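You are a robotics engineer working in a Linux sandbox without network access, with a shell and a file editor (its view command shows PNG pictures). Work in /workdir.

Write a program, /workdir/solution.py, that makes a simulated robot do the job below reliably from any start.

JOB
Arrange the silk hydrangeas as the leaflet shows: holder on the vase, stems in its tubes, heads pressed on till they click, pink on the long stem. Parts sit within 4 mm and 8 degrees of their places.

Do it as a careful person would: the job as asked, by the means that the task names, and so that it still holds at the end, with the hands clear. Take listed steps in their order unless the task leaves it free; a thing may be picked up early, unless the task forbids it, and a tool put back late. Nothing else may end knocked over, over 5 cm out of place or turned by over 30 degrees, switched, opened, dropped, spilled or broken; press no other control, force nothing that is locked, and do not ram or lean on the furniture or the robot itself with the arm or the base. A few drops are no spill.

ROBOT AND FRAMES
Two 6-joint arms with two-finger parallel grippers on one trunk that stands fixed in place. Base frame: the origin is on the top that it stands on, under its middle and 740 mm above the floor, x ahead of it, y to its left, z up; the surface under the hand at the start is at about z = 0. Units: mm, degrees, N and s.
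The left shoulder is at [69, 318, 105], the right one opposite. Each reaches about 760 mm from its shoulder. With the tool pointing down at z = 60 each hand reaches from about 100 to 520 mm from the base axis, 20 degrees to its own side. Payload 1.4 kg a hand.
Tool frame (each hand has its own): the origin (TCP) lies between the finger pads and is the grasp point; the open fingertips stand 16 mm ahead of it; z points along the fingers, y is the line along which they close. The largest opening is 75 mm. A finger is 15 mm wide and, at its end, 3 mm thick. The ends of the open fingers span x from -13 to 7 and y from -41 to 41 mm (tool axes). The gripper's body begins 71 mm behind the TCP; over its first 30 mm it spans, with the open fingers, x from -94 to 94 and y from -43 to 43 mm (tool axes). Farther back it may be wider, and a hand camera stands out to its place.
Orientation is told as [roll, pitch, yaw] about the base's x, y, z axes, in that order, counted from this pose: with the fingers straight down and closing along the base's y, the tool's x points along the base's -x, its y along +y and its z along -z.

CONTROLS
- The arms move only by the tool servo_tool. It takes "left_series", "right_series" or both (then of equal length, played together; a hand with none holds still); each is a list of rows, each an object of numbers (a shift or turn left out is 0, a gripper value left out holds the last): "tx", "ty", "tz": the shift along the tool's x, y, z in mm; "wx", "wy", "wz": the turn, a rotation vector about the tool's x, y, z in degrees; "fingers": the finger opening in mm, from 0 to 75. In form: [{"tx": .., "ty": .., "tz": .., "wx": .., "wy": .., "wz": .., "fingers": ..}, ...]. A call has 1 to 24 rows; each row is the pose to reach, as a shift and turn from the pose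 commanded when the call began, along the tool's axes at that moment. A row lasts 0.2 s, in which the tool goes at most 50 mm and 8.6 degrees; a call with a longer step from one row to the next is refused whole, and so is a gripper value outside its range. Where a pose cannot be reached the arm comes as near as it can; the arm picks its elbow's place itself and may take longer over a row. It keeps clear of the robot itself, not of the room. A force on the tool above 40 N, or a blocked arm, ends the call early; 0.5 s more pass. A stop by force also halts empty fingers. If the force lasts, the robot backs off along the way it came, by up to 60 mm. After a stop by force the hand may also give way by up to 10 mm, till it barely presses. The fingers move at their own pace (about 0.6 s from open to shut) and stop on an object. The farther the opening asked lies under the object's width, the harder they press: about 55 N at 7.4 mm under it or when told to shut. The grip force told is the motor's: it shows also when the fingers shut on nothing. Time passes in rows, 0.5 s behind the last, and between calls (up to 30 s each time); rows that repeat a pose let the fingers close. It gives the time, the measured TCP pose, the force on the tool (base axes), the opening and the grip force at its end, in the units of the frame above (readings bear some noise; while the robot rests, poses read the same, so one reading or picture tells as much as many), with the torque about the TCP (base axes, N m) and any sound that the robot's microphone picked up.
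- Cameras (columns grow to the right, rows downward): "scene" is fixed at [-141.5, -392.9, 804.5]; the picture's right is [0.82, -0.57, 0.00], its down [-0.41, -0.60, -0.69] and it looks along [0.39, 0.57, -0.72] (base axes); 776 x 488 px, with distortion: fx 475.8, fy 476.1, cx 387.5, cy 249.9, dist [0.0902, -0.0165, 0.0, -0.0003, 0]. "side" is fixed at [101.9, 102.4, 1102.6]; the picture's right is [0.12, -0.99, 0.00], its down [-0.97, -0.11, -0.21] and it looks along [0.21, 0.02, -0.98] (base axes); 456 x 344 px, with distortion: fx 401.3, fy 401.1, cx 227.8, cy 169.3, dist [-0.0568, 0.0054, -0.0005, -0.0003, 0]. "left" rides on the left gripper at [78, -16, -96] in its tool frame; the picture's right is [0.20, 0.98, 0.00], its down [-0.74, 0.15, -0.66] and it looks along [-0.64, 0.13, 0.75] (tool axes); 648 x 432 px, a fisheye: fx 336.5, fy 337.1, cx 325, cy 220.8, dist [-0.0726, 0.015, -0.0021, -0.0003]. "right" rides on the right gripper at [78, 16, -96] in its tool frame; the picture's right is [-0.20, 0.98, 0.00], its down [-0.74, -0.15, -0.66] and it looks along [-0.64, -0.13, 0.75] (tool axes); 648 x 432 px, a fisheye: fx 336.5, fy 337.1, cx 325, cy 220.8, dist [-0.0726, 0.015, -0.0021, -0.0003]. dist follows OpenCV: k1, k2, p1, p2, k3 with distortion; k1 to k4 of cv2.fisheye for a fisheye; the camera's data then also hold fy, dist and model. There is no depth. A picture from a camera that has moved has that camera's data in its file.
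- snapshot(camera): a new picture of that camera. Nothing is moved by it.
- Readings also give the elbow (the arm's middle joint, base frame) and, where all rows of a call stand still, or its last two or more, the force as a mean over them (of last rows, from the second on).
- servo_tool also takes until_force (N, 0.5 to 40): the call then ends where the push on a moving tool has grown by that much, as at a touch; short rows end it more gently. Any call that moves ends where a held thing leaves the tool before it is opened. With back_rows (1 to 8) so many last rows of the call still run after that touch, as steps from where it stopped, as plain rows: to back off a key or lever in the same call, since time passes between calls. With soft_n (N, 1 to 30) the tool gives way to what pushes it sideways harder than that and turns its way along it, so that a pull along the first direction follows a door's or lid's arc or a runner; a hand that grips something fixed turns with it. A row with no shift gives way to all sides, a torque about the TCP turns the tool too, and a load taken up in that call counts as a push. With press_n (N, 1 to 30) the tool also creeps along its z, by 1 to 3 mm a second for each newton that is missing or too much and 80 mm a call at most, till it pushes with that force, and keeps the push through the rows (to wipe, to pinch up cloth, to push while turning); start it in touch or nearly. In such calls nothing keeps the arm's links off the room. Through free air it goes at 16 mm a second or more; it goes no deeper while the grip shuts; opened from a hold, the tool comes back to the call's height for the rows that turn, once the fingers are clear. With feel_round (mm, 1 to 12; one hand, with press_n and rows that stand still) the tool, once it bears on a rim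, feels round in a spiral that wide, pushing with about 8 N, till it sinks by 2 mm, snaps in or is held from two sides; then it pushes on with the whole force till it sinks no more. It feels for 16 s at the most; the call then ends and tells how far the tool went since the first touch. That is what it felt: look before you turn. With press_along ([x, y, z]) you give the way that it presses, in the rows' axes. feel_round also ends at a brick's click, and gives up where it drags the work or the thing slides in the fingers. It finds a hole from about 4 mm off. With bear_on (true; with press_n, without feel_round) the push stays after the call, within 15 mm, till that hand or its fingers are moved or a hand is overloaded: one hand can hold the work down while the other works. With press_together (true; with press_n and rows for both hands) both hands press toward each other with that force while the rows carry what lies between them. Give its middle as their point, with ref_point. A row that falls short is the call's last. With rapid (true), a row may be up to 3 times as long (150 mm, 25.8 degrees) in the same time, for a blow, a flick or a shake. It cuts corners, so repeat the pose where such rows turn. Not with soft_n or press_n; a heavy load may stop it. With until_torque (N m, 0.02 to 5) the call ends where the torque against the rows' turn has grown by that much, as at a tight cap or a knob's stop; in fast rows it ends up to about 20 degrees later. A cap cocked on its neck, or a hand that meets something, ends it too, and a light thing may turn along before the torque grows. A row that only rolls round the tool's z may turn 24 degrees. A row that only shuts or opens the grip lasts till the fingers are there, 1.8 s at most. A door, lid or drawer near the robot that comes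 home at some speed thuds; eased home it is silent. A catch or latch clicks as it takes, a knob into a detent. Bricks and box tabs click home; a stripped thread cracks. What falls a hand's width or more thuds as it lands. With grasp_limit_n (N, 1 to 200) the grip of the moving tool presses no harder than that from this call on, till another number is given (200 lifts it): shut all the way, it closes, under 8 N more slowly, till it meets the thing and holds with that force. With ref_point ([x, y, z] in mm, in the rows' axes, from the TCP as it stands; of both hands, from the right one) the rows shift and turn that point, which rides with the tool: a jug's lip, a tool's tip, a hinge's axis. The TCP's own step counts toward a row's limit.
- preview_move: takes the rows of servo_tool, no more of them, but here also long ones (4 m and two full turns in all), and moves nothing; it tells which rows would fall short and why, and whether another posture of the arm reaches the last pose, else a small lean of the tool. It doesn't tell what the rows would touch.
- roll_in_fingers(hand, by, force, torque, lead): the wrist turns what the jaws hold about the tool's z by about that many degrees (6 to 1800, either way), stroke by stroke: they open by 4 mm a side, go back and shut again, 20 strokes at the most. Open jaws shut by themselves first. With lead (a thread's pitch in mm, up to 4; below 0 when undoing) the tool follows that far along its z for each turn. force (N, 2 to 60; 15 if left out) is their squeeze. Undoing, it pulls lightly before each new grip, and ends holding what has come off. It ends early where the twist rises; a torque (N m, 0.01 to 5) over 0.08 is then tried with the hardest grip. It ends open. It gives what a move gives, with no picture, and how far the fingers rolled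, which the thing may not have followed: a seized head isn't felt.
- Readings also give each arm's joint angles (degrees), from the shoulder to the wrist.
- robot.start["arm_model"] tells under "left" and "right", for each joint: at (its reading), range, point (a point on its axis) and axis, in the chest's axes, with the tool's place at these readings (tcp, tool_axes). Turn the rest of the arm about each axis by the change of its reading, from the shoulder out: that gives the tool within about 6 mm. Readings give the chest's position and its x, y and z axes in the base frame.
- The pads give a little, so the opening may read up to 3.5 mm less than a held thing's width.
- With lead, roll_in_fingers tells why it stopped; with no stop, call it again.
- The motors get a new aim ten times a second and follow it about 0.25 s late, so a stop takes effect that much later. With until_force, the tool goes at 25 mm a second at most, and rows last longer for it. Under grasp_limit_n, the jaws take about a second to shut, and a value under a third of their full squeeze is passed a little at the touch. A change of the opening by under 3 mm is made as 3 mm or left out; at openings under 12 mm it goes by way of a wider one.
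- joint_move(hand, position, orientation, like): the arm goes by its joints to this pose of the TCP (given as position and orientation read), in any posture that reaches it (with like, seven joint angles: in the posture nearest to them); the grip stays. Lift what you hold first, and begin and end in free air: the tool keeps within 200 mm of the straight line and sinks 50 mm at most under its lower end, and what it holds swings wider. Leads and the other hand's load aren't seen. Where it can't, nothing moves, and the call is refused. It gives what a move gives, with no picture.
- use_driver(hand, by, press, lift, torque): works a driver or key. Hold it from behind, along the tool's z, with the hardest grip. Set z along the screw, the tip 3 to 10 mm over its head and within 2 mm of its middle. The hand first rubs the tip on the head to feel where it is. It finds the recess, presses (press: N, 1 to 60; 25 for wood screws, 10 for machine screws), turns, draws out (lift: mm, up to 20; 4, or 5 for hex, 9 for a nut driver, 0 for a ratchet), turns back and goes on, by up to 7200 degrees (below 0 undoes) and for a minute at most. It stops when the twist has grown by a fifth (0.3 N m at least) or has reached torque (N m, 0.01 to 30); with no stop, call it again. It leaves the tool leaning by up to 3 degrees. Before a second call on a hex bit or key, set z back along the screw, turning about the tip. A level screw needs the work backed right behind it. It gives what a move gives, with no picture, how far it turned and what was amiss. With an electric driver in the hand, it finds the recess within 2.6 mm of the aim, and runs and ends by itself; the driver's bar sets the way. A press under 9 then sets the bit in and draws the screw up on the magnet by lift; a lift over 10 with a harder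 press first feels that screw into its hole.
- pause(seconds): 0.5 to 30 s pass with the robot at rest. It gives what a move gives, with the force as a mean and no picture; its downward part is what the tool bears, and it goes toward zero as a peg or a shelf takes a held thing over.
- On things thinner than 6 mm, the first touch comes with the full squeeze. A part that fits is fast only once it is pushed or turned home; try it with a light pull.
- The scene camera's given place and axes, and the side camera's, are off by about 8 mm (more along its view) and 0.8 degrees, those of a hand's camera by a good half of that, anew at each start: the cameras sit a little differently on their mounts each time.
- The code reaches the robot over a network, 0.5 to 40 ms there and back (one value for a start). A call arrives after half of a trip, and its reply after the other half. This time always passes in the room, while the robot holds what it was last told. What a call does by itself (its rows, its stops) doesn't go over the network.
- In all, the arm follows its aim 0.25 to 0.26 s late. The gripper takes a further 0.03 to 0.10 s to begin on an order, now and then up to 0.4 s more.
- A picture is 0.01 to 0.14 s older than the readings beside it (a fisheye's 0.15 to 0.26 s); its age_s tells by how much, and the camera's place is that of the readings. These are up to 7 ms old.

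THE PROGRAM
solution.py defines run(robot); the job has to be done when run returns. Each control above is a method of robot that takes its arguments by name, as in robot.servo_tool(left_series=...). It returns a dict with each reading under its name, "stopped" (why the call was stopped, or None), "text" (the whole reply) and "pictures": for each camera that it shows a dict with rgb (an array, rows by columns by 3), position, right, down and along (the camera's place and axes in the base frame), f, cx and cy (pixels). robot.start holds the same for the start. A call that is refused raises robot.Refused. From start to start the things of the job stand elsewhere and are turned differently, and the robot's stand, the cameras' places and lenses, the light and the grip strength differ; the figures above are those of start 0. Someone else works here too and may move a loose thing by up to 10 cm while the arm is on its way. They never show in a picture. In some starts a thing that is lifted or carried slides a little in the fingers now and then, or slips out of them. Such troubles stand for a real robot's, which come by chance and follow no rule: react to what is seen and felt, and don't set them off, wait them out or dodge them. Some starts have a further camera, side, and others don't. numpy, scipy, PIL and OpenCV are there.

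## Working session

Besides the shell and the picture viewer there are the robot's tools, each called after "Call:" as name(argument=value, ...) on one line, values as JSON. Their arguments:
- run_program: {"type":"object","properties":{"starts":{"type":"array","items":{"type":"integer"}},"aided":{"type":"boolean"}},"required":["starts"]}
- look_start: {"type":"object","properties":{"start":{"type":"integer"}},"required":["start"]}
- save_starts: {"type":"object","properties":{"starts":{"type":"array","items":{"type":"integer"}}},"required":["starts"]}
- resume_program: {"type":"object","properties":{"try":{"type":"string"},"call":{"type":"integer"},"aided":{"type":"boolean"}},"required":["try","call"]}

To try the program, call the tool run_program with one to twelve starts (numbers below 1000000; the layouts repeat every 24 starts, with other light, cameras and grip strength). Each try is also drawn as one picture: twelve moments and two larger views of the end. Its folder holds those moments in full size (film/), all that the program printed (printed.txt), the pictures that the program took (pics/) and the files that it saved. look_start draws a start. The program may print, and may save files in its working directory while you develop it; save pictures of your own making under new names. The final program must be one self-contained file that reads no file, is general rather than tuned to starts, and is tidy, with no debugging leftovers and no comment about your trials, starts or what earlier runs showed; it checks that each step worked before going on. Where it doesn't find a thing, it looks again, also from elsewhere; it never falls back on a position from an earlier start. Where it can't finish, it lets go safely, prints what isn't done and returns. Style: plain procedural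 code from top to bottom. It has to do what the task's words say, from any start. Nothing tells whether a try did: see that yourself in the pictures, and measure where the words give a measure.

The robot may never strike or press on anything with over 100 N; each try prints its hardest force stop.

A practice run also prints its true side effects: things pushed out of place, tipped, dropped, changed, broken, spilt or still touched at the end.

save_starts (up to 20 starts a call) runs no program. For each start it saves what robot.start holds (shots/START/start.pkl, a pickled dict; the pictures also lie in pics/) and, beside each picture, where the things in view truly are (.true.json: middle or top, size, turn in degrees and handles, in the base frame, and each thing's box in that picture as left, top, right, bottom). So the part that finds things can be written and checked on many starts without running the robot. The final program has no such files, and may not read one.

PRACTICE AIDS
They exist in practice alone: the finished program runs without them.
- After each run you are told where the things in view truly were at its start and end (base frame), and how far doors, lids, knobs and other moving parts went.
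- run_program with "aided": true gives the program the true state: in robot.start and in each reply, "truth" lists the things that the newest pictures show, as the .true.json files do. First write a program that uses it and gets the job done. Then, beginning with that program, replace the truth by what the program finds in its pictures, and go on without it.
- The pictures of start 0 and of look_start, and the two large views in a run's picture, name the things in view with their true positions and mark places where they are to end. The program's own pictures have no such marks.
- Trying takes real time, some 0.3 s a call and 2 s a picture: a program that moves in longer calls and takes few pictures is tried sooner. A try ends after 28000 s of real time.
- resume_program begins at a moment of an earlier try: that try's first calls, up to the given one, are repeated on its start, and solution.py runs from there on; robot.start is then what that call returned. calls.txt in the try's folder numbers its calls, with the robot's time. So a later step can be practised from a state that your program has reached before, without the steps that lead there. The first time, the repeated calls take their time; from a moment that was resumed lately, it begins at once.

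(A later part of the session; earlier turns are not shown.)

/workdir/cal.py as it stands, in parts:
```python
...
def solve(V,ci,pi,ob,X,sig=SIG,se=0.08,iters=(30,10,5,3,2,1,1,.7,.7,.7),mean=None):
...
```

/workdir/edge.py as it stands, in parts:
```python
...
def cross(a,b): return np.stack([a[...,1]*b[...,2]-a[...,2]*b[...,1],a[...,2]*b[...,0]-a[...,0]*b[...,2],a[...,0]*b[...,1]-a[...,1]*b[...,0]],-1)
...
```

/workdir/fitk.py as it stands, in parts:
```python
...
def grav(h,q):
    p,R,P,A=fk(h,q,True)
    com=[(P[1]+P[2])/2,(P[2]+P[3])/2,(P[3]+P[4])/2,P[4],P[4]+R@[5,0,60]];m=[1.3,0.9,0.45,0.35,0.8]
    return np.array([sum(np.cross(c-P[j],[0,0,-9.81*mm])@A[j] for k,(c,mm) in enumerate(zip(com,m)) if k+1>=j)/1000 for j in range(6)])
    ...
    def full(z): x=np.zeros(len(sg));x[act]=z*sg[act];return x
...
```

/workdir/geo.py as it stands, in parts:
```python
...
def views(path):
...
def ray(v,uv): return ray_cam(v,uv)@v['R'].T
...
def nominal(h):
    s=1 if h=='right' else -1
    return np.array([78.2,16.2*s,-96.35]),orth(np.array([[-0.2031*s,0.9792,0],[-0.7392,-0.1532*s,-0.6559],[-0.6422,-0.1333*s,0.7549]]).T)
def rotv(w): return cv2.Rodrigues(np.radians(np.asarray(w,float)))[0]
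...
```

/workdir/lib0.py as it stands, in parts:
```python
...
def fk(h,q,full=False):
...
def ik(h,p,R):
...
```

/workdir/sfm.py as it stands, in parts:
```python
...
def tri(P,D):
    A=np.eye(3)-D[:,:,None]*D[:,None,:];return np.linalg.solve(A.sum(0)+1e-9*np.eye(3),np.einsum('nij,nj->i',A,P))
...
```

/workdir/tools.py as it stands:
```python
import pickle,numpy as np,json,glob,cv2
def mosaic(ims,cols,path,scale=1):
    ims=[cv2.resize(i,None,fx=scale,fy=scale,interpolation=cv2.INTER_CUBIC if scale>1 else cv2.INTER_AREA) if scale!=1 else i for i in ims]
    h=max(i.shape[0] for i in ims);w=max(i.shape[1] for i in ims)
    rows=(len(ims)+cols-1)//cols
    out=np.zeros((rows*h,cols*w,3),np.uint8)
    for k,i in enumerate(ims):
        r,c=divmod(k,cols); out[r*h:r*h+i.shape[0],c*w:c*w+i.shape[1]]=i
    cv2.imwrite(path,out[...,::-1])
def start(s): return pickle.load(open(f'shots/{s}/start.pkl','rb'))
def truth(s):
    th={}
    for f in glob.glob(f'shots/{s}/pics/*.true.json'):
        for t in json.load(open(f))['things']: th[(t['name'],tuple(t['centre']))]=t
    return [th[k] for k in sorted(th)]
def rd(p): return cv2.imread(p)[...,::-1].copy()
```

View /workdir/tmp/a.png

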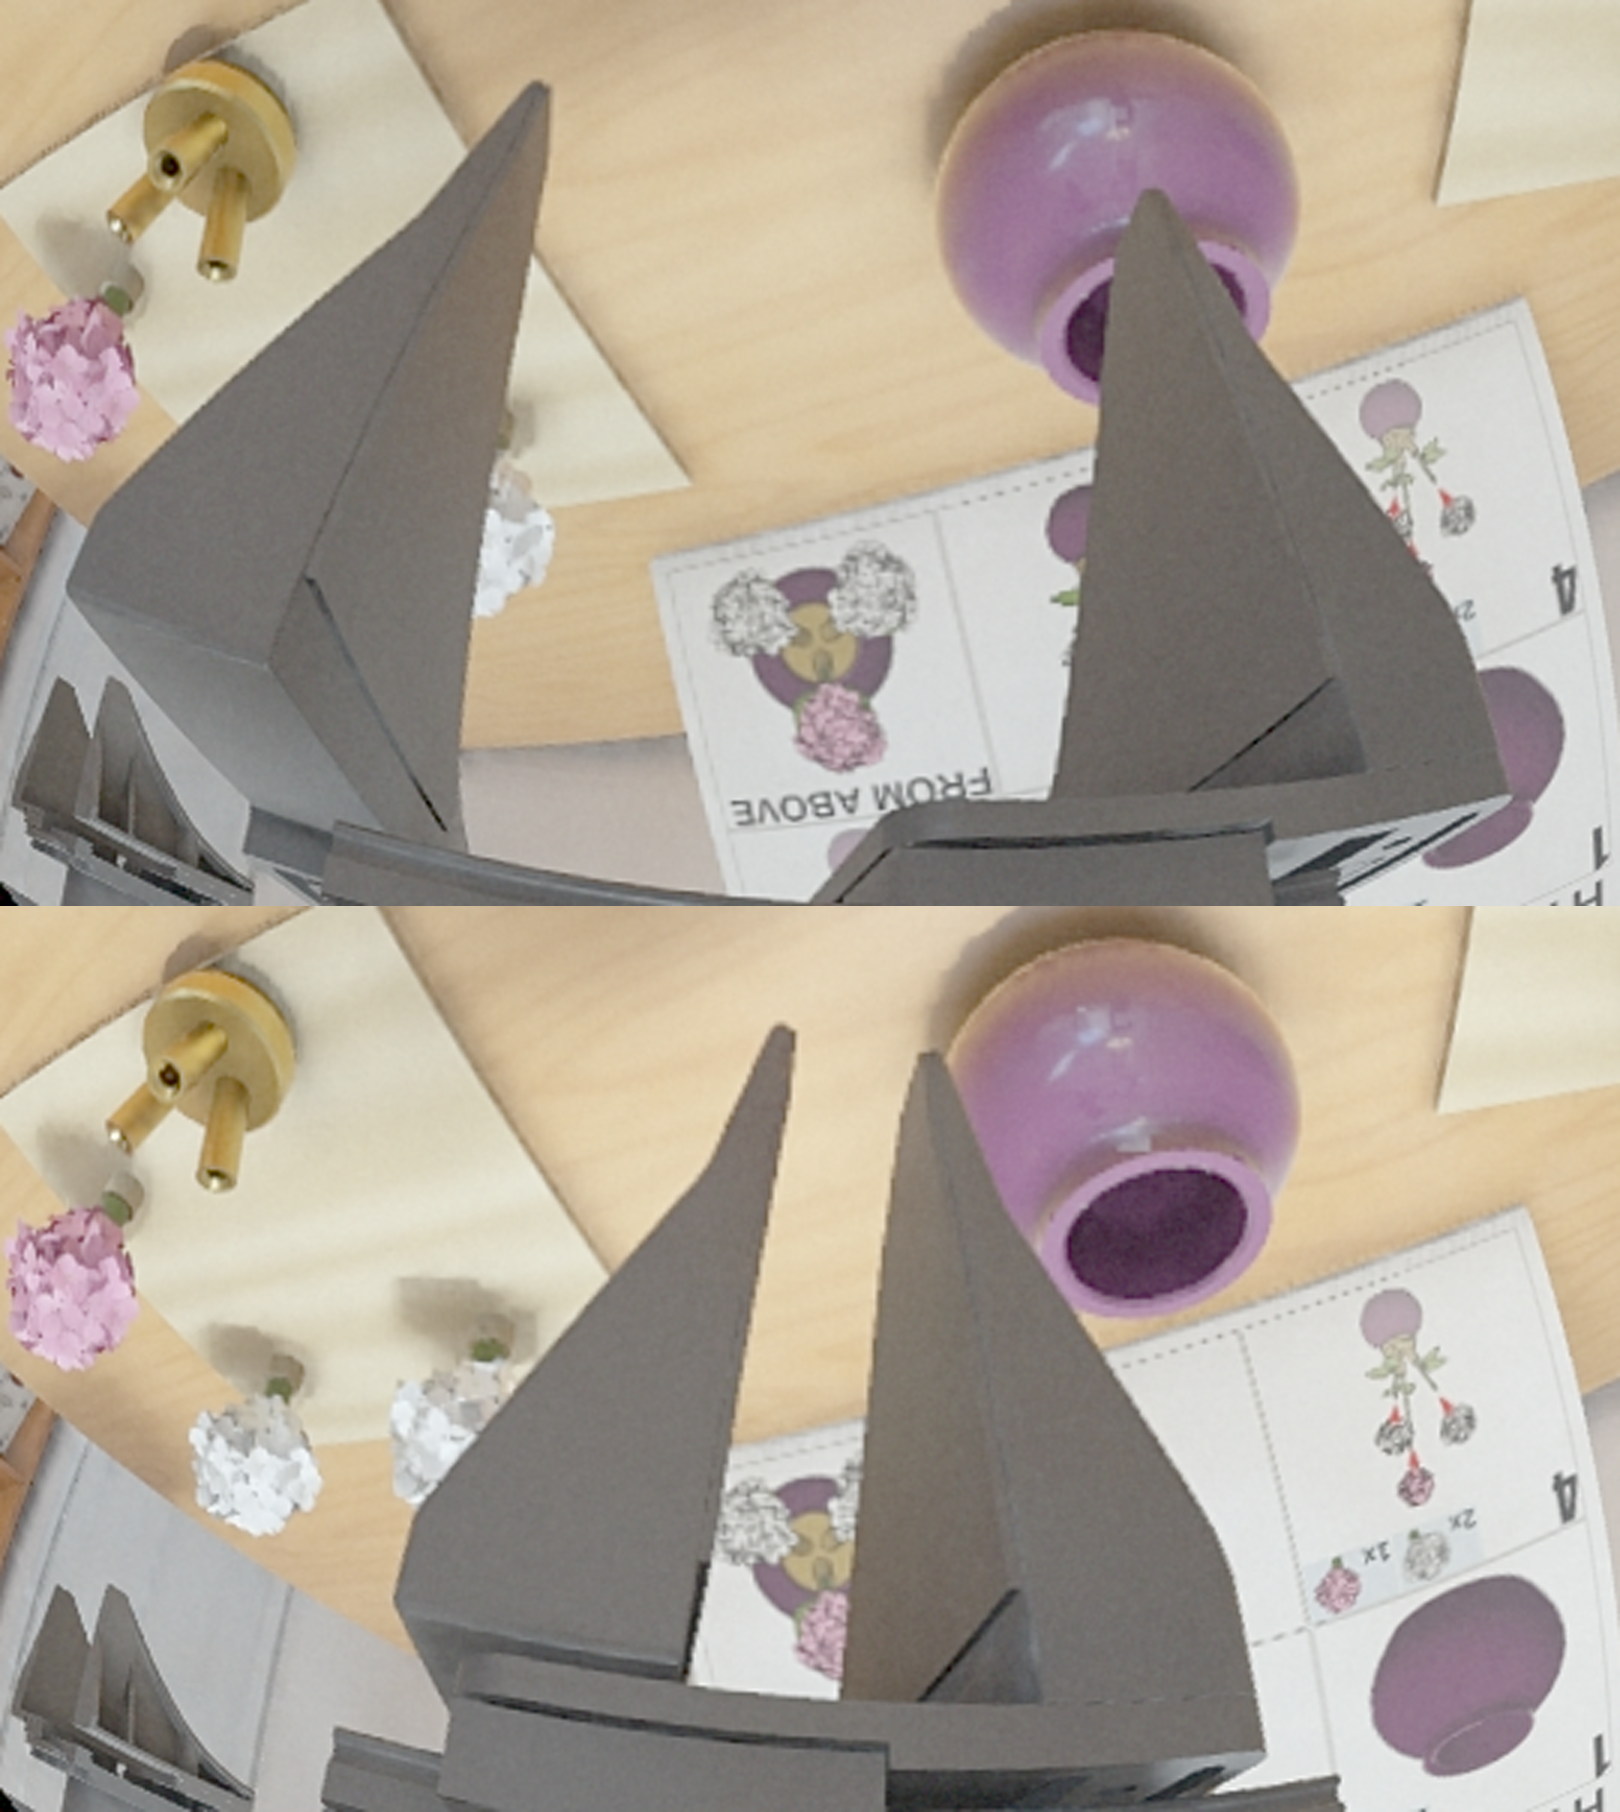

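```bash
cd /workdir && cat > g_fing.py <<'EOF'
from edge import *
V0,x,X=pickle.load(open('runs/005_start9/cal.pkl','rb'))
V=views('runs/006_start9/log.pkl')
mp,mR=nominal('left');v=dict(V[4],p=mp+x[18:21],R=rotv(x[21:24])@mR)
L=[((549,88),(796,1033)),((533,82),(777,1024)),((420,213),(708,1168)),((95,518),(413,1515)),((66,590),(393,1603)),((268,668),(685,1665)),((310,577),(700,1562))]
Rr=[((1143,187),(922,1052)),((1162,190),(941,1052)),((1258,345),(1020,1235)),((1455,615),(1222,1545)),((1510,793),(1267,1751)),((1365,772),(1040,1703)),((1337,678),(1020,1588))]
f=lambda u,o:ray(v,(np.array(u)-[0,o]+.5)/3-.5+[40,130])
for s,P in ((-1,L),(1,Rr)):
    for a,b in P:
        p=tri(np.array([v['p']-[0,s*37.5,0],v['p']-[0,s*7.6,0]]),np.array([f(a,0),f(b,906)]));print(s,p*[1,s,1])
for s,P in ((1,[(1143,187),(1118,235),(1105,350),(1095,470),(1070,700),(1053,795)]),(-1,[(549,88),(546,150),(515,350),(475,590),(462,770),(465,845)])):
    for a in P: d=f(a,0);print('far',s,v['p']+d*(s*37.5-v['p'][1])/d[1])
for s,a,b in ((1,(905,805),(462,1660)),(1,(1272,825),(885,1745)),(0,(1340,872),(1338,1778)),(0,(335,823),(335,1730))):
    if s: print('carriage',tri(np.array([v['p']-[0,s*37.5,0],v['p']-[0,s*7.6,0]]),np.array([f(a,0),f(b,906)])))
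    else: d=f(a,0);print('rail',[v['p']+d*(z-v['p'][2])/d[2] for z in (-71,-75,-80)])
EOF
python g_fing.py
```

```text
-1 [ 6.69  0.05 13.04]
-1 [ 6.56  2.39 14.3 ]
-1 [  6.39   7.5  -12.65]
-1 [  6.03  25.21 -54.92]
-1 [  5.87  25.13 -62.11]
-1 [  7.1    4.57 -63.01]
-1 [  5.73   4.11 -54.19]
1 [ 5.05  0.55 16.23]
1 [ 6.29  2.52 14.79]
1 [  2.95  10.42 -10.36]
1 [  4.18  24.65 -48.14]
1 [  4.84  24.55 -68.91]
1 [  6.49   4.94 -64.15]
1 [  6.8    4.07 -54.75]
far 1 [ 5.83 37.5  15.2 ]
far 1 [-3.02 37.5  16.07]
far 1 [-13.77  37.5    4.88]
far 1 [-23.15  37.5   -8.08]
far 1 [-40.48  37.5  -33.49]
far 1 [-49.16  37.5  -44.22]
far -1 [  6.9  -37.5   12.88]
far -1 [ -1.82 -37.5   12.44]
far -1 [-20.08 -37.5   -4.23]
far -1 [-33.5  -37.5  -30.93]
far -1 [-47.52 -37.5  -49.51]
far -1 [-57.8 -37.5 -57. ]
carriage [  6.06 -34.67 -64.97]
carriage [  7.71  -6.58 -68.04]
rail [array([ -2.61,  44.95, -71.  ]), array([ 16.03,  29.92, -75.  ]), array([ 39.33,  11.14, -80.  ])]
rail [array([ -1.44, -37.21, -71.  ]), array([ 16.91, -31.31, -75.  ]), array([ 39.84, -23.93, -80.  ])]
```

```bash
mkdir -p /workdir/src && cd /workdir && cat > src/00_head.py <<'EOF'
"""Arranges the silk hydrangeas: holder on the vase, stems in its tubes, heads on the stems.

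The hands first look over the table and calibrate both arms from those pictures. Each part is then
found by its colour, measured by its outline, picked up by whichever arm can bring it to its place,
and lined up there while the other hand watches from the side.

Lengths are in mm and angles in degrees. A pose is a 4 x 4 matrix; most functions take stacks.
"""
from types import SimpleNamespace as Record

import cv2
import numpy as np
from numpy.linalg import inv, norm
from scipy import ndimage, sparse
from scipy.sparse.linalg import spsolve
from scipy.spatial.transform import Rotation

UP = np.array([0.0, 0.0, 1.0])
world = Record()
dice = np.random.default_rng(1)


class Setback(Exception):
    """A step did not work out; it may be tried again."""


EOF
cat > src/10_geom.py <<'EOF'
# ---------------------------------------------------------------- poses

def unit(v):
    return v / (norm(v, axis=-1, keepdims=True) + 1e-12)


def dot(a, b):
    return (a * b).sum(-1)


def angle(a, b):
    return np.degrees(np.arccos(np.clip(dot(unit(a), unit(b)), -1, 1)))


def heading(azimuth, elevation=0.0):
    a, e = np.broadcast_arrays(np.radians(azimuth), np.radians(elevation))
    return np.stack([np.cos(a) * np.cos(e), np.sin(a) * np.cos(e), np.sin(e)], -1)


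def shift(x=0.0, y=0.0, z=0.0):
    offset = np.stack(np.broadcast_arrays(x, y, z), -1)
    pose = np.tile(np.eye(4), offset.shape[:-1] + (1, 1))
    pose[..., :3, 3] = offset
    return pose


def spin(axis, degrees):
    """A turn about the axis "x", "y" or "z"."""
    i, j = {"x": (1, 2), "y": (2, 0), "z": (0, 1)}[axis]
    a = np.radians(degrees)
    pose = np.tile(np.eye(4), np.shape(a) + (1, 1))
    pose[..., i, i] = pose[..., j, j] = np.cos(a)
    pose[..., j, i], pose[..., i, j] = np.sin(a), -np.sin(a)
    return pose


def from_step(step):
    """The pose for a shift and a rotation vector."""
    step = np.asarray(step, float)
    pose = shift(*np.moveaxis(step[..., :3], -1, 0))
    turn = Rotation.from_rotvec(step[..., 3:].reshape(-1, 3), degrees=True)
    pose[..., :3, :3] = turn.as_matrix().reshape(step.shape[:-1] + (3, 3))
    return pose


def to_step(pose):
    turn = Rotation.from_matrix(pose[..., :3, :3].reshape(-1, 3, 3)).as_rotvec(degrees=True)
    return np.concatenate([pose[..., :3, 3], turn.reshape(pose.shape[:-2] + (3,))], -1)


def frame(origin, z, toward_x):
    z = unit(np.asarray(z, float))
    y = unit(np.cross(z, toward_x))
    columns = np.stack(np.broadcast_arrays(np.cross(y, z), y, z, origin), -1)
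    pose = np.tile(np.eye(4), columns.shape[:-2] + (1, 1))
    pose[..., :3, :] = columns
    return pose


def carry(pose, points):
    """Points (rows) given in the axes of a pose, told in the base frame."""
    return points @ np.swapaxes(pose[..., :3, :3], -1, -2) + pose[..., None, :3, 3]


def lifted(pose, offset):
    """The pose moved by an offset along the base's axes."""
    return shift(*np.moveaxis(np.asarray(offset, float), -1, 0)) @ pose


EOF
cat > src/20_arm.py <<'EOF'
# ---------------------------------------------------------------- the arms

LOWEST = np.array([-148.0, -88, 22, -88, -84, -118])
HIGHEST = np.array([148.0, 118, 175, 88, 84, 118])
TOOL = spin("y", 180) @ shift(44, 0, 166.3)
DRAG = np.array([0.3, 0.85, 0.65, 0.7, 0.6, 0.6])  # how far each joint trails its command

# An arm's calibration: joint offsets, sag per N m, play, camera mount and foot; usual values, spread.
USUAL = np.array([[0] * 6, [0, .05, .05, .5, .6, 0], [-.17, -.04, 0, 0, -.1, -.07], [0] * 6, [0] * 6])
SPREAD = np.array([[2] * 6, [.01, .05, .05, .3, .4, .3], [.05] * 6,
                   [5, 5, 5, .4, .4, .4], [4, 4, 4, .5, .5, .01]])


def new_arm(name):
    side = 1 if name == "left" else -1
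    mount = frame([78.2, -16.2 * side, -96.35], [-0.6422, 0.1333 * side, 0.7549],
                  [0.2031 * side, 0.9792, 0])
    return Record(name=name, side=side, home=shift(60, 300 * side, 105), mount=mount,
                  calibration=USUAL.astype(float), sent=None, held=None)


def links(q):
    """Poses of the turret, upper arm, forearm, two wrist links and tool, from the arm's foot."""
    turret = spin("z", q[..., 0])
    upper = turret @ shift(20) @ spin("y", q[..., 1])
    fore = upper @ shift(0, 0, 264) @ spin("y", q[..., 2] - 90)
    wrist = fore @ shift(245, 0, 60) @ spin("y", q[..., 3] - 90)
    palm = wrist @ shift(0, 0, -74) @ spin("x", -q[..., 4])
    return turret, upper, fore, wrist, palm, palm @ spin("z", -q[..., 5]) @ TOOL


def solve_joints(foot, tool):
    """The joint angles for a tool pose; NaN where it is too far off."""
    flange = inv(foot) @ tool @ inv(TOOL)
    turret = np.degrees(np.arctan2(flange[..., 1, 3], flange[..., 0, 3]))
    m = spin("z", -turret) @ flange
    pitch = np.arctan2(m[..., 0, 2], m[..., 2, 2])
    out, up = m[..., 0, 3] - 20 + 74 * np.sin(pitch), m[..., 2, 3] + 74 * np.cos(pitch)
    fore = np.hypot(245, 60)
    cosine = (out ** 2 + up ** 2 - 264 ** 2 - fore ** 2) / (2 * 264 * fore)
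    bend = np.arccos(np.where(abs(cosine) <= 1, cosine, np.nan))
    shoulder = np.arctan2(out, up) - np.arctan2(fore * np.sin(bend), 264 + fore * np.cos(bend))
    elbow = bend + np.arctan2(60, 245)
    return np.degrees(np.stack([
        np.radians(turret), shoulder, elbow, pitch + np.pi - shoulder - elbow,
        np.arcsin(np.clip(m[..., 1, 2], -1, 1)), -np.arctan2(m[..., 1, 0], m[..., 1, 1])], -1))


def weight_torques(q):
    """Roughly what the arm's own weight puts on each joint, in N m."""
    turret, upper, fore, wrist, palm, tool = links(q)
    centres = [carry(link, np.array([centre]))[..., 0, :] for link, centre in (
        (upper, (0, 0, 132)), (fore, (122, 0, 30)), (wrist, (0, 0, -37)), (palm, (0, 0, 0)),
        (tool, (-39, 0, -106)))]
    hinges = [(upper, upper[..., :3, 1]), (fore, fore[..., :3, 1]), (wrist, wrist[..., :3, 1]),
              (palm, -palm[..., :3, 0]), (palm, tool[..., :3, 2])]
    torques = np.zeros(q.shape)
    for j, (link, axis) in enumerate(hinges):
        for centre, kg in list(zip(centres, (1.3, 0.9, 0.45, 0.35, 0.8)))[j:]:
            torques[..., j + 1] += dot(np.cross(centre - link[..., :3, 3], -9.81e-3 * kg * UP), axis)
    return torques


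def misreading(calibration, q, pull):
    """True joint angles less the read ones; pull tells which way each motor draws."""
    offset, sag, play = np.moveaxis(calibration, -2, 0)[:3]
    return offset + sag * weight_torques(q) + play * pull


def foot_of(arm):
    return arm.home @ from_step(arm.calibration[4])


def true_joints(arm):
    return arm.q + misreading(arm.calibration, arm.q, arm.pull)


def tool_at(arm, q):
    return foot_of(arm) @ links(q)[-1]


def tool_of(arm):
    return tool_at(arm, true_joints(arm))


def other(arm):
    return world.arms[world.arms[0] is arm]


def take_readings(reply):
    for arm in world.arms:
        tool = shift(*reply[arm.name + "_position"])
        tool[:3, :3] = Rotation.from_euler("xyz", reply[arm.name + "_orientation"], degrees=True).as_matrix()
        tool = tool @ spin("y", 180)
        read = np.delete(np.array(reply[arm.name + "_joint angles"], float), 2) - [0, 0, 0, 0, 90, 0]
        read[[0, 4, 5]] *= -arm.side
        solved = solve_joints(arm.home, tool)
        arm.q = np.where(abs(solved - read) < 0.2, (solved + read) / 2, read)
        if arm.sent is None:
            arm.sent = arm.q
        arm.pull = np.tanh((arm.sent - arm.q) / 0.2)
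        arm.width = reply[arm.name + "_gripper_width"]
        arm.force = np.array(reply[arm.name + "_force"])


def send(arm, path, fingers=None, **options):
    """Plays a list of motor angles, one row each, and returns the last reply."""
    for first in range(0, len(path), 24):
        part = np.array(path[first:first + 24])
        steps = to_step(inv(links(arm.sent)[-1]) @ links(part)[-1])
        rows = [dict(zip(("tx", "ty", "tz", "wx", "wy", "wz"), step.tolist())) for step in steps]
        if fingers is not None:
            rows = [dict(row, fingers=float(fingers)) for row in rows]
        reply = world.robot.servo_tool(**{arm.name + "_series": rows}, **options)
        cut_short = reply["stopped"] or "out of reach" in reply["text"]
        arm.sent = None if cut_short else part[-1]
        take_readings(reply)
        if cut_short:
            raise Setback(f"the {arm.name} arm was stopped: {reply['stopped'] or 'out of reach'}")
    return reply


def hold(arm, rows=3, **options):
    return send(arm, [arm.sent] * rows, **options)


def sweep(arm, corners, pace=32.0, settle=0):
    """Moves through true joint angles, straight in joint space and at most pace mm a row."""
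    path, start = [], arm.sent
    for corner in corners:
        end = corner - misreading(arm.calibration, corner, 0)
        tools = links(np.linspace(start, end, 21))[-1]
        steps = to_step(inv(tools[:-1]) @ tools[1:])
        effort = 20 * max(norm(steps[:, :3], axis=1).max(), 4.2 * norm(steps[:, 3:], axis=1).max())
        share = np.linspace(0, 1, int(1.3 * effort / pace) + 3)[1:, None]
        path += list(start + (end - start) * (share - 0.3 * np.sin(2 * np.pi * share) / (2 * np.pi)))
        start = end
    send(arm, path + [start] * settle)


EOF
cat > src/30_cam.py <<'EOF'
# ---------------------------------------------------------------- pictures

# Cuts through a finger, from the tip back: z, the far edge's x, thickness.
FINGER = np.array([(16, -5, 3), (2, -17, 5.5), (-12, -26, 8), (-32, -39, 17), (-52, -54, 25), (-69, -94, 25)])


def project(view, points):
    """The pixels of points of the base frame."""
    x, y, z = np.moveaxis((points - view.camera[:3, 3]) @ view.camera[:3, :3], -1, 0)
    off = np.hypot(x, y) + 1e-9
    theta = np.minimum(np.arctan2(off, z), 1.5)
    scale = theta * np.polyval(view.lens, theta ** 2) / off
    return np.stack([x * scale, y * scale], -1) * view.focal + view.centre


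def rays(view, pixels):
    """Directions in the camera's axes."""
    flat = (pixels - view.centre) / view.focal
    theta = off = norm(flat, axis=-1, keepdims=True)
    for _ in range(8):
        theta = off / np.polyval(view.lens, theta ** 2)
    return np.concatenate([unit(flat) * np.sin(theta), np.cos(theta)], -1)


def pick(image, pixels):
    """The image's values at the nearest pixels; those of its border outside."""
    column = np.clip(pixels[..., 0] + 0.5, 0, image.shape[1] - 1).astype(int)
    row = np.clip(pixels[..., 1] + 0.5, 0, image.shape[0] - 1).astype(int)
    return image[row, column]


def camera_pose(arm, calibration, q, pull):
    joints = q + misreading(calibration, q, pull)
    mount = from_step(calibration[..., 3, :]) @ shift(*arm.mount[:3, 3] * 0)
    mount[..., :3, 3] += arm.mount[:3, 3]
    mount[..., :3, :3] = mount[..., :3, :3] @ arm.mount[:3, :3]
    return arm.home @ from_step(calibration[..., 4, :]) @ links(joints)[-1] @ mount


def finger_mask(view, tool, width):
    """Where the hand's own fingers are in its picture."""
    mask = np.zeros(view.rgb.shape[:2], np.uint8)
    pieces = [[(x, y, z) for x in (-94, -44, 6.5) for y in np.linspace(-44, 44, 9) for z in (-67, -80)]]
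    for side in (-1, 1):
        cuts = [[(x, side * (width / 2 + y), z) for x in (far, 6.5) for y in (0, thick)]
                for z, far, thick in FINGER]
        pieces += [a + b for a, b in zip(cuts, cuts[1:])]
    for corners in pieces:
        pixels = project(view, carry(tool, np.array(corners)))
        cv2.fillConvexPoly(mask, cv2.convexHull(pixels.round().astype(np.int32)), 1)
    return mask


def snapshot(arm):
    picture = world.robot.snapshot(camera=arm.name)["pictures"][arm.name]
    view = Record(arm=arm, rgb=np.ascontiguousarray(picture["rgb"]), lens=np.r_[picture["dist"][3::-1], 1],
                  focal=np.array([picture["f"], picture["fy"]]), centre=np.array([picture["cx"], picture["cy"]]),
                  states={a.name: Record(q=a.q, pull=a.pull, width=a.width) for a in world.arms})
    develop(view)
    world.views.append(view)
    return view


def develop(view):
    """Works out where the camera and both tools stood, and which pixels show the room."""
    own = view.states[view.arm.name]
    view.camera = camera_pose(view.arm, view.arm.calibration, own.q, own.pull)
    for arm in world.arms:
        state = view.states[arm.name]
        state.joints = state.q + misreading(arm.calibration, state.q, state.pull)
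        state.tool = tool_at(arm, state.joints)
    rows, columns = np.indices(view.rgb.shape[:2])
    blind = finger_mask(view, own.tool, own.width)
    blind[np.hypot(columns - view.centre[0], rows - view.centre[1]) > 0.98 * view.focal[0]] = 1
    blind[[0, -1]] = blind[:, [0, -1]] = 1
    view.clear = cv2.dilate(blind, np.ones((7, 7))) == 0


EOF
cat > src/40_cal.py <<'EOF'
# ---------------------------------------------------------------- calibration

def keypoints(view):
    sift = cv2.SIFT_create(nfeatures=1500, contrastThreshold=0.012)
    mask = cv2.erode(view.clear.astype(np.uint8), np.ones((15, 15)))
    keys, words = sift.detectAndCompute(cv2.cvtColor(view.rgb, cv2.COLOR_RGB2GRAY), mask)
    if len(keys) < 2:
        return np.tile(UP, (2, 1)), np.zeros((2, 128), np.float32)
    pixels = np.array([key.pt for key in keys]) - 0.25
    return rays(view, pixels), np.sqrt(words / words.sum(1, keepdims=True))


def matches(view_a, view_b, keys_a, keys_b):
    """Index pairs of keypoints that look alike and fit one relative pose of the two cameras."""
    alike = keys_a[1] @ keys_b[1].T
    i, j = np.arange(len(alike)), alike.argmax(1)
    best, good = alike[i, j], alike.argmax(0)[j] == i
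    alike[i, j] = 0
    a, b = keys_a[0], keys_b[0][j]
    across = np.cross(a @ view_a.camera[:3, :3].T, b @ view_b.camera[:3, :3].T)
    good &= (1 - best < 0.64 * (1 - alike.max(1))) & (angle(a, b) > 1)
    good &= abs(across @ unit(view_b.camera[:3, 3] - view_a.camera[:3, 3])) < 0.15
    if good.sum() < 12:
        return []
    a, b = a[good], b[good]
    _, fits = cv2.findEssentialMat(a[:, :2] / a[:, 2:], b[:, :2] / b[:, 2:], np.eye(3),
                                   cv2.USAC_MAGSAC, 0.999, 1.2 / view_a.focal[0])
    if fits is None or fits.sum() < 10:
        return []
    return np.c_[i, j][good][fits.ravel() > 0]


def landmarks(views):
    """Spots seen in three pictures or more: their rough places, and each sighting's view, spot and ray."""
    keys = [keypoints(view) for view in views]
    first = np.cumsum([0] + [len(k[0]) for k in keys])
    pairs = np.array([pair + first[[a, b]] for a in range(len(views)) for b in range(a)
                      for pair in matches(views[a], views[b], keys[a], keys[b])]).reshape(-1, 2)
    graph = sparse.coo_matrix((np.ones(len(pairs)), pairs.T), shape=(first[-1], first[-1]))
    label = sparse.csgraph.connected_components(graph, directed=False)[1]
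    owner, ray = np.repeat(np.arange(len(views)), np.diff(first)), np.vstack([k[0] for k in keys])
    cameras = np.array([view.camera for view in views])
    spots, sightings = [], []
    for group in np.flatnonzero(np.bincount(label) >= 3):
        members = np.flatnonzero(label == group)
        members = members[np.bincount(owner[members])[owner[members]] == 1]
        if len(members) < 3:
            continue
        eyes = cameras[owner[members], :3, 3]
        ways = np.einsum("nij,nj->ni", cameras[owner[members], :3, :3], ray[members])
        across = np.eye(3) - ways[:, :, None] * ways[:, None]
        spot = np.linalg.solve(across.sum(0) + 1e-9 * np.eye(3), np.einsum("nij,nj->i", across, eyes))
        depth = dot(spot - eyes, ways)
        if depth.min() > 60 and depth.max() < 1500:
            sightings += [(member, len(spots)) for member in members]
            spots.append(spot)
    if len(spots) < 100:
        raise Setback("the pictures show too little to calibrate the arms")
    members, which = np.array(sightings).T
    return np.array(spots), owner[members], which, ray[members]


def table_spots(spots, trusted):
    """Which spots lie on the table top: the nearly level plane that holds the most of them."""
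    low = np.flatnonzero(trusted & (abs(spots[:, 2]) < 40))
    trios = spots[dice.choice(low, (3000, 3))]
    normals = unit(np.cross(trios[:, 1] - trios[:, 0], trios[:, 2] - trios[:, 0]))
    near = abs(spots[low] @ normals.T - dot(normals, trios[:, 0])) < 1.2
    best = np.argmax(near.sum(0) * (abs(normals[:, 2]) > 0.998))
    return np.isin(np.arange(len(spots)), low[near[:, best]])


def calibrate(views):
    """Bundle adjustment of both arms' calibrations and of the landmarks, which it returns."""
    spots, owner, which, ray = landmarks(views)
    sideways = unit(np.cross(ray, [0, 1, 0]))
    sideways = np.stack([sideways, np.cross(ray, sideways)], 1) * views[0].focal[0]
    usual = np.r_[USUAL.ravel(), USUAL.ravel(), np.zeros(6 * len(views))]
    spread = np.r_[SPREAD.ravel(), SPREAD.ravel(), np.full(6 * len(views), 0.07)]
    x, on_table = usual.copy(), np.zeros(len(spots), bool)
    slots = np.array([np.r_[30 * (view.arm.side < 0) + np.arange(30), 60 + 6 * k + np.arange(6)]
                      for k, view in enumerate(views)])
    columns = np.repeat(np.c_[slots[owner], len(x) + 3 * which[:, None] + np.arange(3)], 2, 0)
    for round_, tolerance in enumerate(np.r_[np.geomspace(40, 0.7, 14), [0.7] * 8]):
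        tried = x[slots][:, None] + 1e-3 * np.eye(37, 36, -1)
        cameras = np.array([camera_pose(view.arm, t[:, :30].reshape(-1, 5, 6),
                                        view.states[view.arm.name].q + t[:, 30:], view.states[view.arm.name].pull)
                            for view, t in zip(views, tried)])
        slopes = to_step(inv(cameras[:, :1]) @ cameras[:, 1:]) / 1e-3
        turns = cameras[owner, 0, :3, :3]
        seen = np.einsum("nji,nj->ni", turns, spots[which] - cameras[owner, 0, :3, 3])
        way = unit(seen)
        miss = np.einsum("nij,nj->ni", sideways, way)
        weight = (dot(way, ray) > 0.5) / (1 + dot(miss, miss) / (2 * tolerance) ** 2) / (0.6 * tolerance)
        by_seen = (sideways - miss[:, :, None] * way[:, None]) * (weight / norm(seen, axis=1))[:, None, None]
        by_camera = np.concatenate([-by_seen, np.radians(np.cross(by_seen, seen[:, None]))], 2)
        block = np.concatenate([by_camera @ slopes[owner].swapaxes(1, 2), by_seen @ turns.swapaxes(1, 2)], 2)
        jacobian = sparse.csr_matrix((block.ravel(), columns.ravel(), 39 * np.arange(len(columns) + 1)),
                                     shape=(len(columns), len(x) + spots.size))
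        trusted = np.bincount(which, norm(miss, axis=1) < 1.2) >= 3
        if round_ in (15, 18):
            on_table = table_spots(spots, trusted)
        stiffness = np.r_[spread ** -2.0, (1e-5 + on_table[:, None] * UP).ravel()]
        strain = np.r_[x - usual, (spots * on_table[:, None] * UP).ravel()]
        step = spsolve((jacobian.T @ jacobian + sparse.diags(stiffness)).tocsc(),
                       -jacobian.T @ (miss * weight[:, None]).ravel() - stiffness * strain,
                       permc_spec="MMD_AT_PLUS_A")
        x += step[:len(x)]
        spots += np.clip(step[len(x):].reshape(-1, 3), -200, 200)
    for arm, calibration in zip(world.arms, x[:60].reshape(2, 5, 6)):
        arm.calibration = calibration
    for view in views:
        develop(view)
    world.debug = (x, miss, owner, on_table, cameras[:, 0])
    return spots[trusted]


EOF
cat > build.py <<'EOF'
import glob
open('/workdir/posy.py','w').write(''.join(open(f).read() for f in sorted(glob.glob('/workdir/src/*.py'))))
EOF
python build.py && cat > t2.py <<'EOF'
import posy as P, numpy as np, lib0, pickle, time
from posy import *
import geo, fitk
np.set_printoptions(precision=2,suppress=True,linewidth=170)
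world.arms=[new_arm('left'),new_arm('right')];world.views=[]
q=np.array([10,20,80,40,15,-30.])
print(world.arms[0].home@links(q)[-1],lib0.fk('left',q),solve_joints(world.arms[0].home,world.arms[0].home@links(q)[-1]),weight_torques(q),fitk.grav('left',q))
L=pickle.load(open('runs/005_start9/log.pkl','rb'))
class R:
    def snapshot(s,camera): return s.r
world.robot=R()
for n,k,r,c in L:
    if 'left_position' in r:
        if c:
            for a in world.arms:a.sent=lib0.ik(a.name,*c[a.name])
        take_readings(r)
    if n=='snapshot' and k['camera'] in('left','right'):
        world.robot.r=r;snapshot(world.arms[k['camera']=='right'])
print(len(world.views))
for sub in (world.views,world.views[::3],world.views[1::3]):
    for a in world.arms:a.calibration=USUAL*1.
    for v in sub:develop(v)
    t=time.time();s=calibrate(sub);x,miss,owner,on,_=world.debug;print(time.time()-t,len(s),on.sum(),np.median(norm(miss,axis=1)),x[60:].std());print(x[:60].reshape(10,6))
from tools import *
v=world.views[0];im=v.rgb.copy();im[~v.clear]=im[~v.clear]//2+[100,0,0];v=world.views[-1];im2=v.rgb.copy();im2[~v.clear]=im2[~v.clear]//2+[100,0,0];mosaic([im,im2],2,'tmp/a.png')
EOF
python t2.py
```

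```text
[[ -0.65  -0.38   0.66 543.83]
 [ -0.61   0.78  -0.15 320.03]
 [ -0.46  -0.49  -0.74 169.75]
 [  0.     0.     0.     1.  ]] (array([543.83, 320.03, 169.75]), array([[-0.65, -0.38,  0.66],
       [-0.61,  0.78, -0.15],
       [-0.46, -0.49, -0.74]])) [ 10.  20.  80.  40.  15. -30.] [ 0.    8.75  5.96  0.91 -0.11  0.02] [ 0.    8.76  5.97  0.9  -0.11  0.02]
80
71.65292239189148 1653 69 0.3518480635242259 0.038090643530302996
[[ 0.59 -0.11 -0.29  2.7  -1.86 -0.59]
 [-0.    0.05  0.05  0.46  0.99 -0.02]
 [-0.17 -0.05  0.02  0.01 -0.1  -0.07]
 [-7.75  2.42  9.63 -0.15 -0.1  -0.04]
 [ 0.75 -1.27  0.56  0.21  0.76  0.  ]
 [ 1.38  0.84 -0.4  -0.52  0.46 -0.68]
 [ 0.    0.04  0.02  0.48  0.9   0.06]
 [-0.18 -0.04 -0.02 -0.03 -0.1  -0.07]
 [ 0.94  0.6   5.85  0.21  0.17 -0.03]
 [-0.76  1.27 -2.31  0.41 -0.26  0.  ]]
8.898048639297485 696 26 0.22021170900914852 0.0339302776490456
[[ 0.73  0.02  0.01  2.72 -1.86 -0.58]
 [ 0.    0.09  0.04  0.57  1.08 -0.02]
 [-0.17 -0.06  0.01 -0.   -0.13 -0.05]
 [-7.8   2.46  9.14 -0.22  0.05 -0.04]
 [ 0.82 -1.37 -5.52 -0.34  4.15  0.  ]
 [ 1.43  1.09 -0.21 -0.73  0.32 -0.69]
 [ 0.    0.05  0.04  0.54  1.15 -0.01]
 [-0.17 -0.04 -0.01  0.   -0.15 -0.08]
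 [ 1.08  0.53  6.67  0.18  0.17 -0.03]
 [-0.83  1.36 -2.76  0.39  3.48  0.  ]]
8.114397525787354 579 27 0.26603666718182695 0.03359262131203308
[[  0.61   0.5    0.72   1.41  -1.86  -0.44]
 [  0.     0.04   0.05   0.74   0.82  -0.01]
 [ -0.16  -0.06  -0.     0.    -0.09  -0.07]
 [ -8.03   2.38   9.31  -0.18  -0.05  -0.04]
 [  0.7   -1.57 -18.72  -2.2    3.61   0.  ]
 [  1.23   1.29  -0.47  -0.57   0.54  -0.71]
 [  0.     0.04   0.04   0.52   0.66   0.03]
 [ -0.19  -0.02  -0.    -0.01  -0.13  -0.06]
 [  0.75   0.83   6.03   0.24   0.23  -0.04]
 [ -0.7    1.57  -2.82  -1.51   2.74   0.  ]]
```

```bash
cd /workdir && python - <<'EOF'
s=open('src/40_cal.py').read()
a=s.index('def table_spots');b=s.index('def calibrate')
s=s[:a]+s[b:]
s=s.replace("    x, on_table = usual.copy(), np.zeros(len(spots), bool)\n","    x = usual.copy()\n")
s=s.replace("for round_, tolerance in enumerate(np.r_[np.geomspace(40, 0.7, 14), [0.7] * 8]):","for tolerance in np.r_[np.geomspace(40, 0.7, 14), [0.7] * 4]:")
a=s.index('        trusted = np.b');b=s.index('        x += step')
s=s[:a]+'''        stiffness = np.r_[spread ** -2.0, np.full(spots.size, 1e-5)]
        gradient = jacobian.T @ (miss * weight[:, None]).ravel()
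        gradient[:len(x)] += (x - usual) / spread ** 2
        step = spsolve((jacobian.T @ jacobian + sparse.diags(stiffness)).tocsc(), -gradient,
                       permc_spec="MMD_AT_PLUS_A")
'''+s[b:]
s=s.replace("(x, miss, owner, on_table, cameras[:, 0])","(x, miss, owner, cameras[:, 0], spots, which)").replace("return spots[trusted]","return spots[np.bincount(which, norm(miss, axis=1) < 1.2) >= 3]")
open('src/40_cal.py','w').write(s)
s=open('src/30_cam.py').read()
s=s.replace("mount = from_step(calibration[..., 3, :]) @ shift(*arm.mount[:3, 3] * 0)\n    mount[..., :3, 3] += arm.mount[:3, 3]\n    mount[..., :3, :3] = mount[..., :3, :3] @ arm.mount[:3, :3]\n","mount = arm.mount @ from_step(calibration[..., 3, :])\n")
open('src/30_cam.py','w').write(s)
EOF
cat > src/25_body.py <<'EOF'
# ---------------------------------------------------------------- the room the arms take up

# Balls (x, y, z, radius). A finger's y counts from its pad; its first five balls are the tip.
FINGER_BALLS = np.array(
    [(x, 1.5, 13, 3.2) for x in (-3, 3.5)] + [(x, 2.2, 5, 4.5) for x in (-11, -4, 3)]
    + [(x, 3.2, -6, 6) for x in (-17, -8, 1.5)] + [(x, 6, -20, 8.5) for x in (-25, -13, -1)]
    + [(x, 10, -38, 12) for x in (-36, -20, -4)] + [(x, 12, -59, 16) for x in (-80, -56, -32, -8)])
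PALM_BALLS = np.array(
    [(x, y, -82, 21) for x in (-78, -44, -10) for y in (-27, 0, 27)] + [(-44, 0, z, 35) for z in (-112, -150)])
WRIST_BALLS = np.array([(0, 0, 0, 42), (0, 0, -60, 40), (62, 0, -70, 42)])
FORE_BALLS = np.array([(0, 0, 0, 52)] + [(x, 0, 58, 40) for x in (30, 80, 135, 190)])
UPPER_BALLS = np.array([(0, 0, z, 42) for z in (0, 55, 110, 165, 215)])
TURRET_BALLS = np.array([(0, 0, -85, 48), (5, 0, -40, 48)])
MAST_BALLS = np.array([(35 - 0.17 * z, 0, z, 52 if z < 100 else 36) for z in range(20, 700, 45)])
TRUNK_COUNT = len(UPPER_BALLS) + len(TURRET_BALLS)


def carry_balls(pose, balls):
    centres = carry(pose, balls[:, :3])
    return np.concatenate([centres, np.broadcast_to(balls[:, 3:], centres.shape[:-1] + (1,))], -1)


def hand_balls(arm, width):
    """The gripper and its camera, in the tool's axes; the ten fingertip balls come first."""
    finger = FINGER_BALLS + [0, width / 2, 0, 0]
    fingers = np.stack([finger, finger * [1, -1, 1, 1]], 1).reshape(-1, 4)
    camera = carry(arm.mount @ from_step(arm.calibration[3]), np.array([(0, 0, -10)]))[0]
    bracket = np.linspace([-10, 0, -122, 10], [*camera, 10], 6)[1:-1]
    return np.vstack([fingers, PALM_BALLS, bracket, [*camera, 20]])


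def arm_balls(arm, q, width):
    """The whole arm at true joint angles, from the fingertips to the foot."""
    turret, upper, fore, wrist, _, tool = (foot_of(arm) @ link for link in links(q))
    return np.concatenate([carry_balls(tool, hand_balls(arm, width)), carry_balls(wrist, WRIST_BALLS),
                           carry_balls(fore, FORE_BALLS), carry_balls(upper, UPPER_BALLS),
                           carry_balls(turret, TURRET_BALLS)], -2)


def gaps(balls, others):
    """For each ball, the distance from its surface to that of the nearest of the others."""
    a, b = balls[..., :3], others[..., :3]
    squares = dot(a, a)[..., None] - 2 * a @ np.swapaxes(b, -1, -2) + dot(b, b)[..., None, :]
    return (np.sqrt(np.maximum(squares, 0)) - others[..., None, :, 3]).min(-1, initial=999) - balls[..., 3]


EOF
python build.py && cat > design.py <<'EOF'
from posy import *
import pickle,tools
np.set_printoptions(precision=2,suppress=True,linewidth=170)
world.arms=[new_arm('left'),new_arm('right')];arm=world.arms[0];rng=np.random.default_rng(0)
pic=tools.start(0)['pictures']['left']
view=Record(arm=arm,rgb=pic['rgb'],lens=np.r_[pic["dist"][3::-1], 1],focal=np.array([pic["f"], pic["fy"]]), centre=np.array([pic["cx"], pic["cy"]]),states={a.name:Record(q=np.array([0,0,90,90,0,0.]),pull=np.zeros(6),width=0) for a in world.arms});develop(view)
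def safe(Q):
    B=arm_balls(arm,Q,0);n=B.shape[-2]-TRUNK_COUNT;H=B[...,:n,:];lo=H[...,2]-H[...,3]
    ok=(lo.min(-1)>145)&((H[...,0]+1.2*H[...,3]-0.68*np.minimum(H[...,2],300)).max(-1)<405)&((H[...,1]-H[...,3]).min(-1)>-60)&(gaps(H,MAST_BALLS).min(-1)>40)&((H[...,1]+H[...,3]).max(-1)<720)
    return ok&(gaps(B[...,:52,:],B[...,n:,:]).min(-1)>30)
Q=np.round(rng.uniform([-75,-45,45,0,-50,-110],[75,45,140,82,50,110],(60000,6))/5)*5;Q=Q[safe(Q)];print(len(Q));Q=Q[:5000]
G=np.array([(x,y,30.) for x in range(100,600,40) for y in range(-60,720,40) if np.hypot(x-60,y-300)>80 and np.hypot(x-30,y)>80 and np.hypot(x-60,y-300)<580 and not(x>500 and y<400)])
LF=np.array([(500+0.68*z,y,z) for z in (20,80,140,200,250) for y in range(-200,300,60)],float)
cams=camera_pose(arm,USUAL*1.,Q,0)
def vis(c,P):
    view.camera=c;return pick(view.clear,project(view,P))
VG=np.array([vis(c,G) for c in cams]);VL=np.array([vis(c,LF) for c in cams])
D=norm(G[None]-cams[:,None,:3,3],axis=-1);W=unit(G[None]-cams[:,None,:3,3])
IG=(np.eye(3)-W[...,None]*W[...,None,:])*(VG*(300/D)**3)[...,None,None]
tried=USUAL.ravel()+1e-3*np.eye(31,30,-1)
INFO=[]
for q,vl in zip(Q,VL):
    c=camera_pose(arm,tried.reshape(-1,5,6),np.tile(q,(31,1)),np.zeros(6));J=(to_step(inv(c[:1])@c[1:])/1e-3).T
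    w=np.r_[[1/.7]*3,[1/.12]*3]*(0.25+0.75*min(vl.mean()*2,1));INFO.append((J.T*w**2)@J)
INFO=np.array(INFO)
Qt=rng.uniform([-70,-10,50,-20,-50,-100],[60,60,130,80,50,100],(40,6));JT=[]
for q in Qt:
    t=tried.reshape(-1,5,6);T=links(np.tile(q,(31,1))+misreading(t,np.tile(q,(31,1)),0))[-1];JT.append((T[1:,:3,3]-T[0,:3,3]).T/1e-3)
M=sum(J.T@J for J in JT)/40
P0=np.diag(SPREAD.ravel()**-2.)
def cost(ig,info): 
    tr=np.trace(inv(ig+0.05*np.eye(3)),axis1=-1,axis2=-2);return np.sqrt((tr**2).mean(-1))/3+2*np.sqrt(np.trace(inv(P0+info)@M,axis1=-1,axis2=-2))
N=15;sel=[]
for it in range(2*N+N):
    if len(sel)==N: sel.pop(0)
    c=cost(IG[sel].sum(0)+IG,INFO[sel].sum(0)+INFO);c[sel]=1e9;sel.append(int(c.argmin()))
print(c.min(),np.sqrt(np.trace(inv(P0+INFO[sel].sum(0))@M)),VG[sel].sum(0).min(),np.percentile(VG[sel].sum(0),[5,25,50]),VL[sel].mean(1))
S=np.vstack([[0,-5,100,60,0,0.],Q[sel]])
C=np.array([[np.abs((a-b)*[1.5,1,1,1,1,.7]).max()+(0 if safe(np.linspace(a,b,15)).all() else 1000) for a in S] for b in S])
o=list(range(N+1));L=lambda o:sum(C[a,b] for a,b in zip(o,o[1:]+o[:1]));best=o
for t in range(60000):
    i,j=sorted(rng.integers(1,N+2,2));n=o[:i]+o[i:j][::-1]+o[j:]
    if L(n)<L(o)+30*rng.exponential()*(1-t/60000): o=n
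    if L(o)<L(best):best=o
print(L(best));print([tuple(int(a) for a in S[k]) for k in best]);print(tool_at(arm,S[best])[:,:3,3])
EOF
time python design.py
```

```text
29700
2.4848715479863777 0.8945505744317778 2 [3. 4. 6.] [0.4  0.47 0.64 0.51 0.29 0.6  0.56 0.   0.67 0.64 0.69 0.   0.56 0.49 0.87]
1144.0
[(0, -5, 100, 60, 0, 0), (35, 35, 45, 50, 15, 75), (75, -10, 105, 60, 35, 110), (75, -40, 130, 50, 0, 100), (45, 25, 75, 80, 45, -105), (65, 0, 110, 65, 50, -110), (-5, 30, 45, 75, 45, -75), (10, -10, 120, 35, -45, -100), (-40, -25, 135, 5, -10, -65), (-40, -25, 140, 10, 25, -105), (-45, -40, 120, 80, -35, -90), (-75, -45, 130, 50, -10, -70), (-75, -40, 50, 55, -20, -95), (-75, -25, 135, 20, -45, 35), (-35, 30, 45, 55, -35, 70), (-25, -35, 120, 75, 20, 85)]
[[367.97 300.   170.03]
 [538.81 632.84 256.27]
 [206.37 608.59 197.75]
 [ 84.3  558.12 188.07]
 [443.46 474.66 199.27]
 [325.8  505.68 194.24]
 [489.47 114.22 309.41]
 [398.08 447.91 159.92]
 [339.12  52.22 196.58]
 [244.18   3.42 185.84]
 [216.3  227.63 187.61]
 [109.32  70.2  188.95]
 [ 89.24 251.49 666.06]
 [260.47  75.12 177.56]
 [548.89 115.46 323.58]
 [223.48 206.46 170.6 ]]
real	0m30.941s
user	0m26.720s
sys	0m4.332s
```

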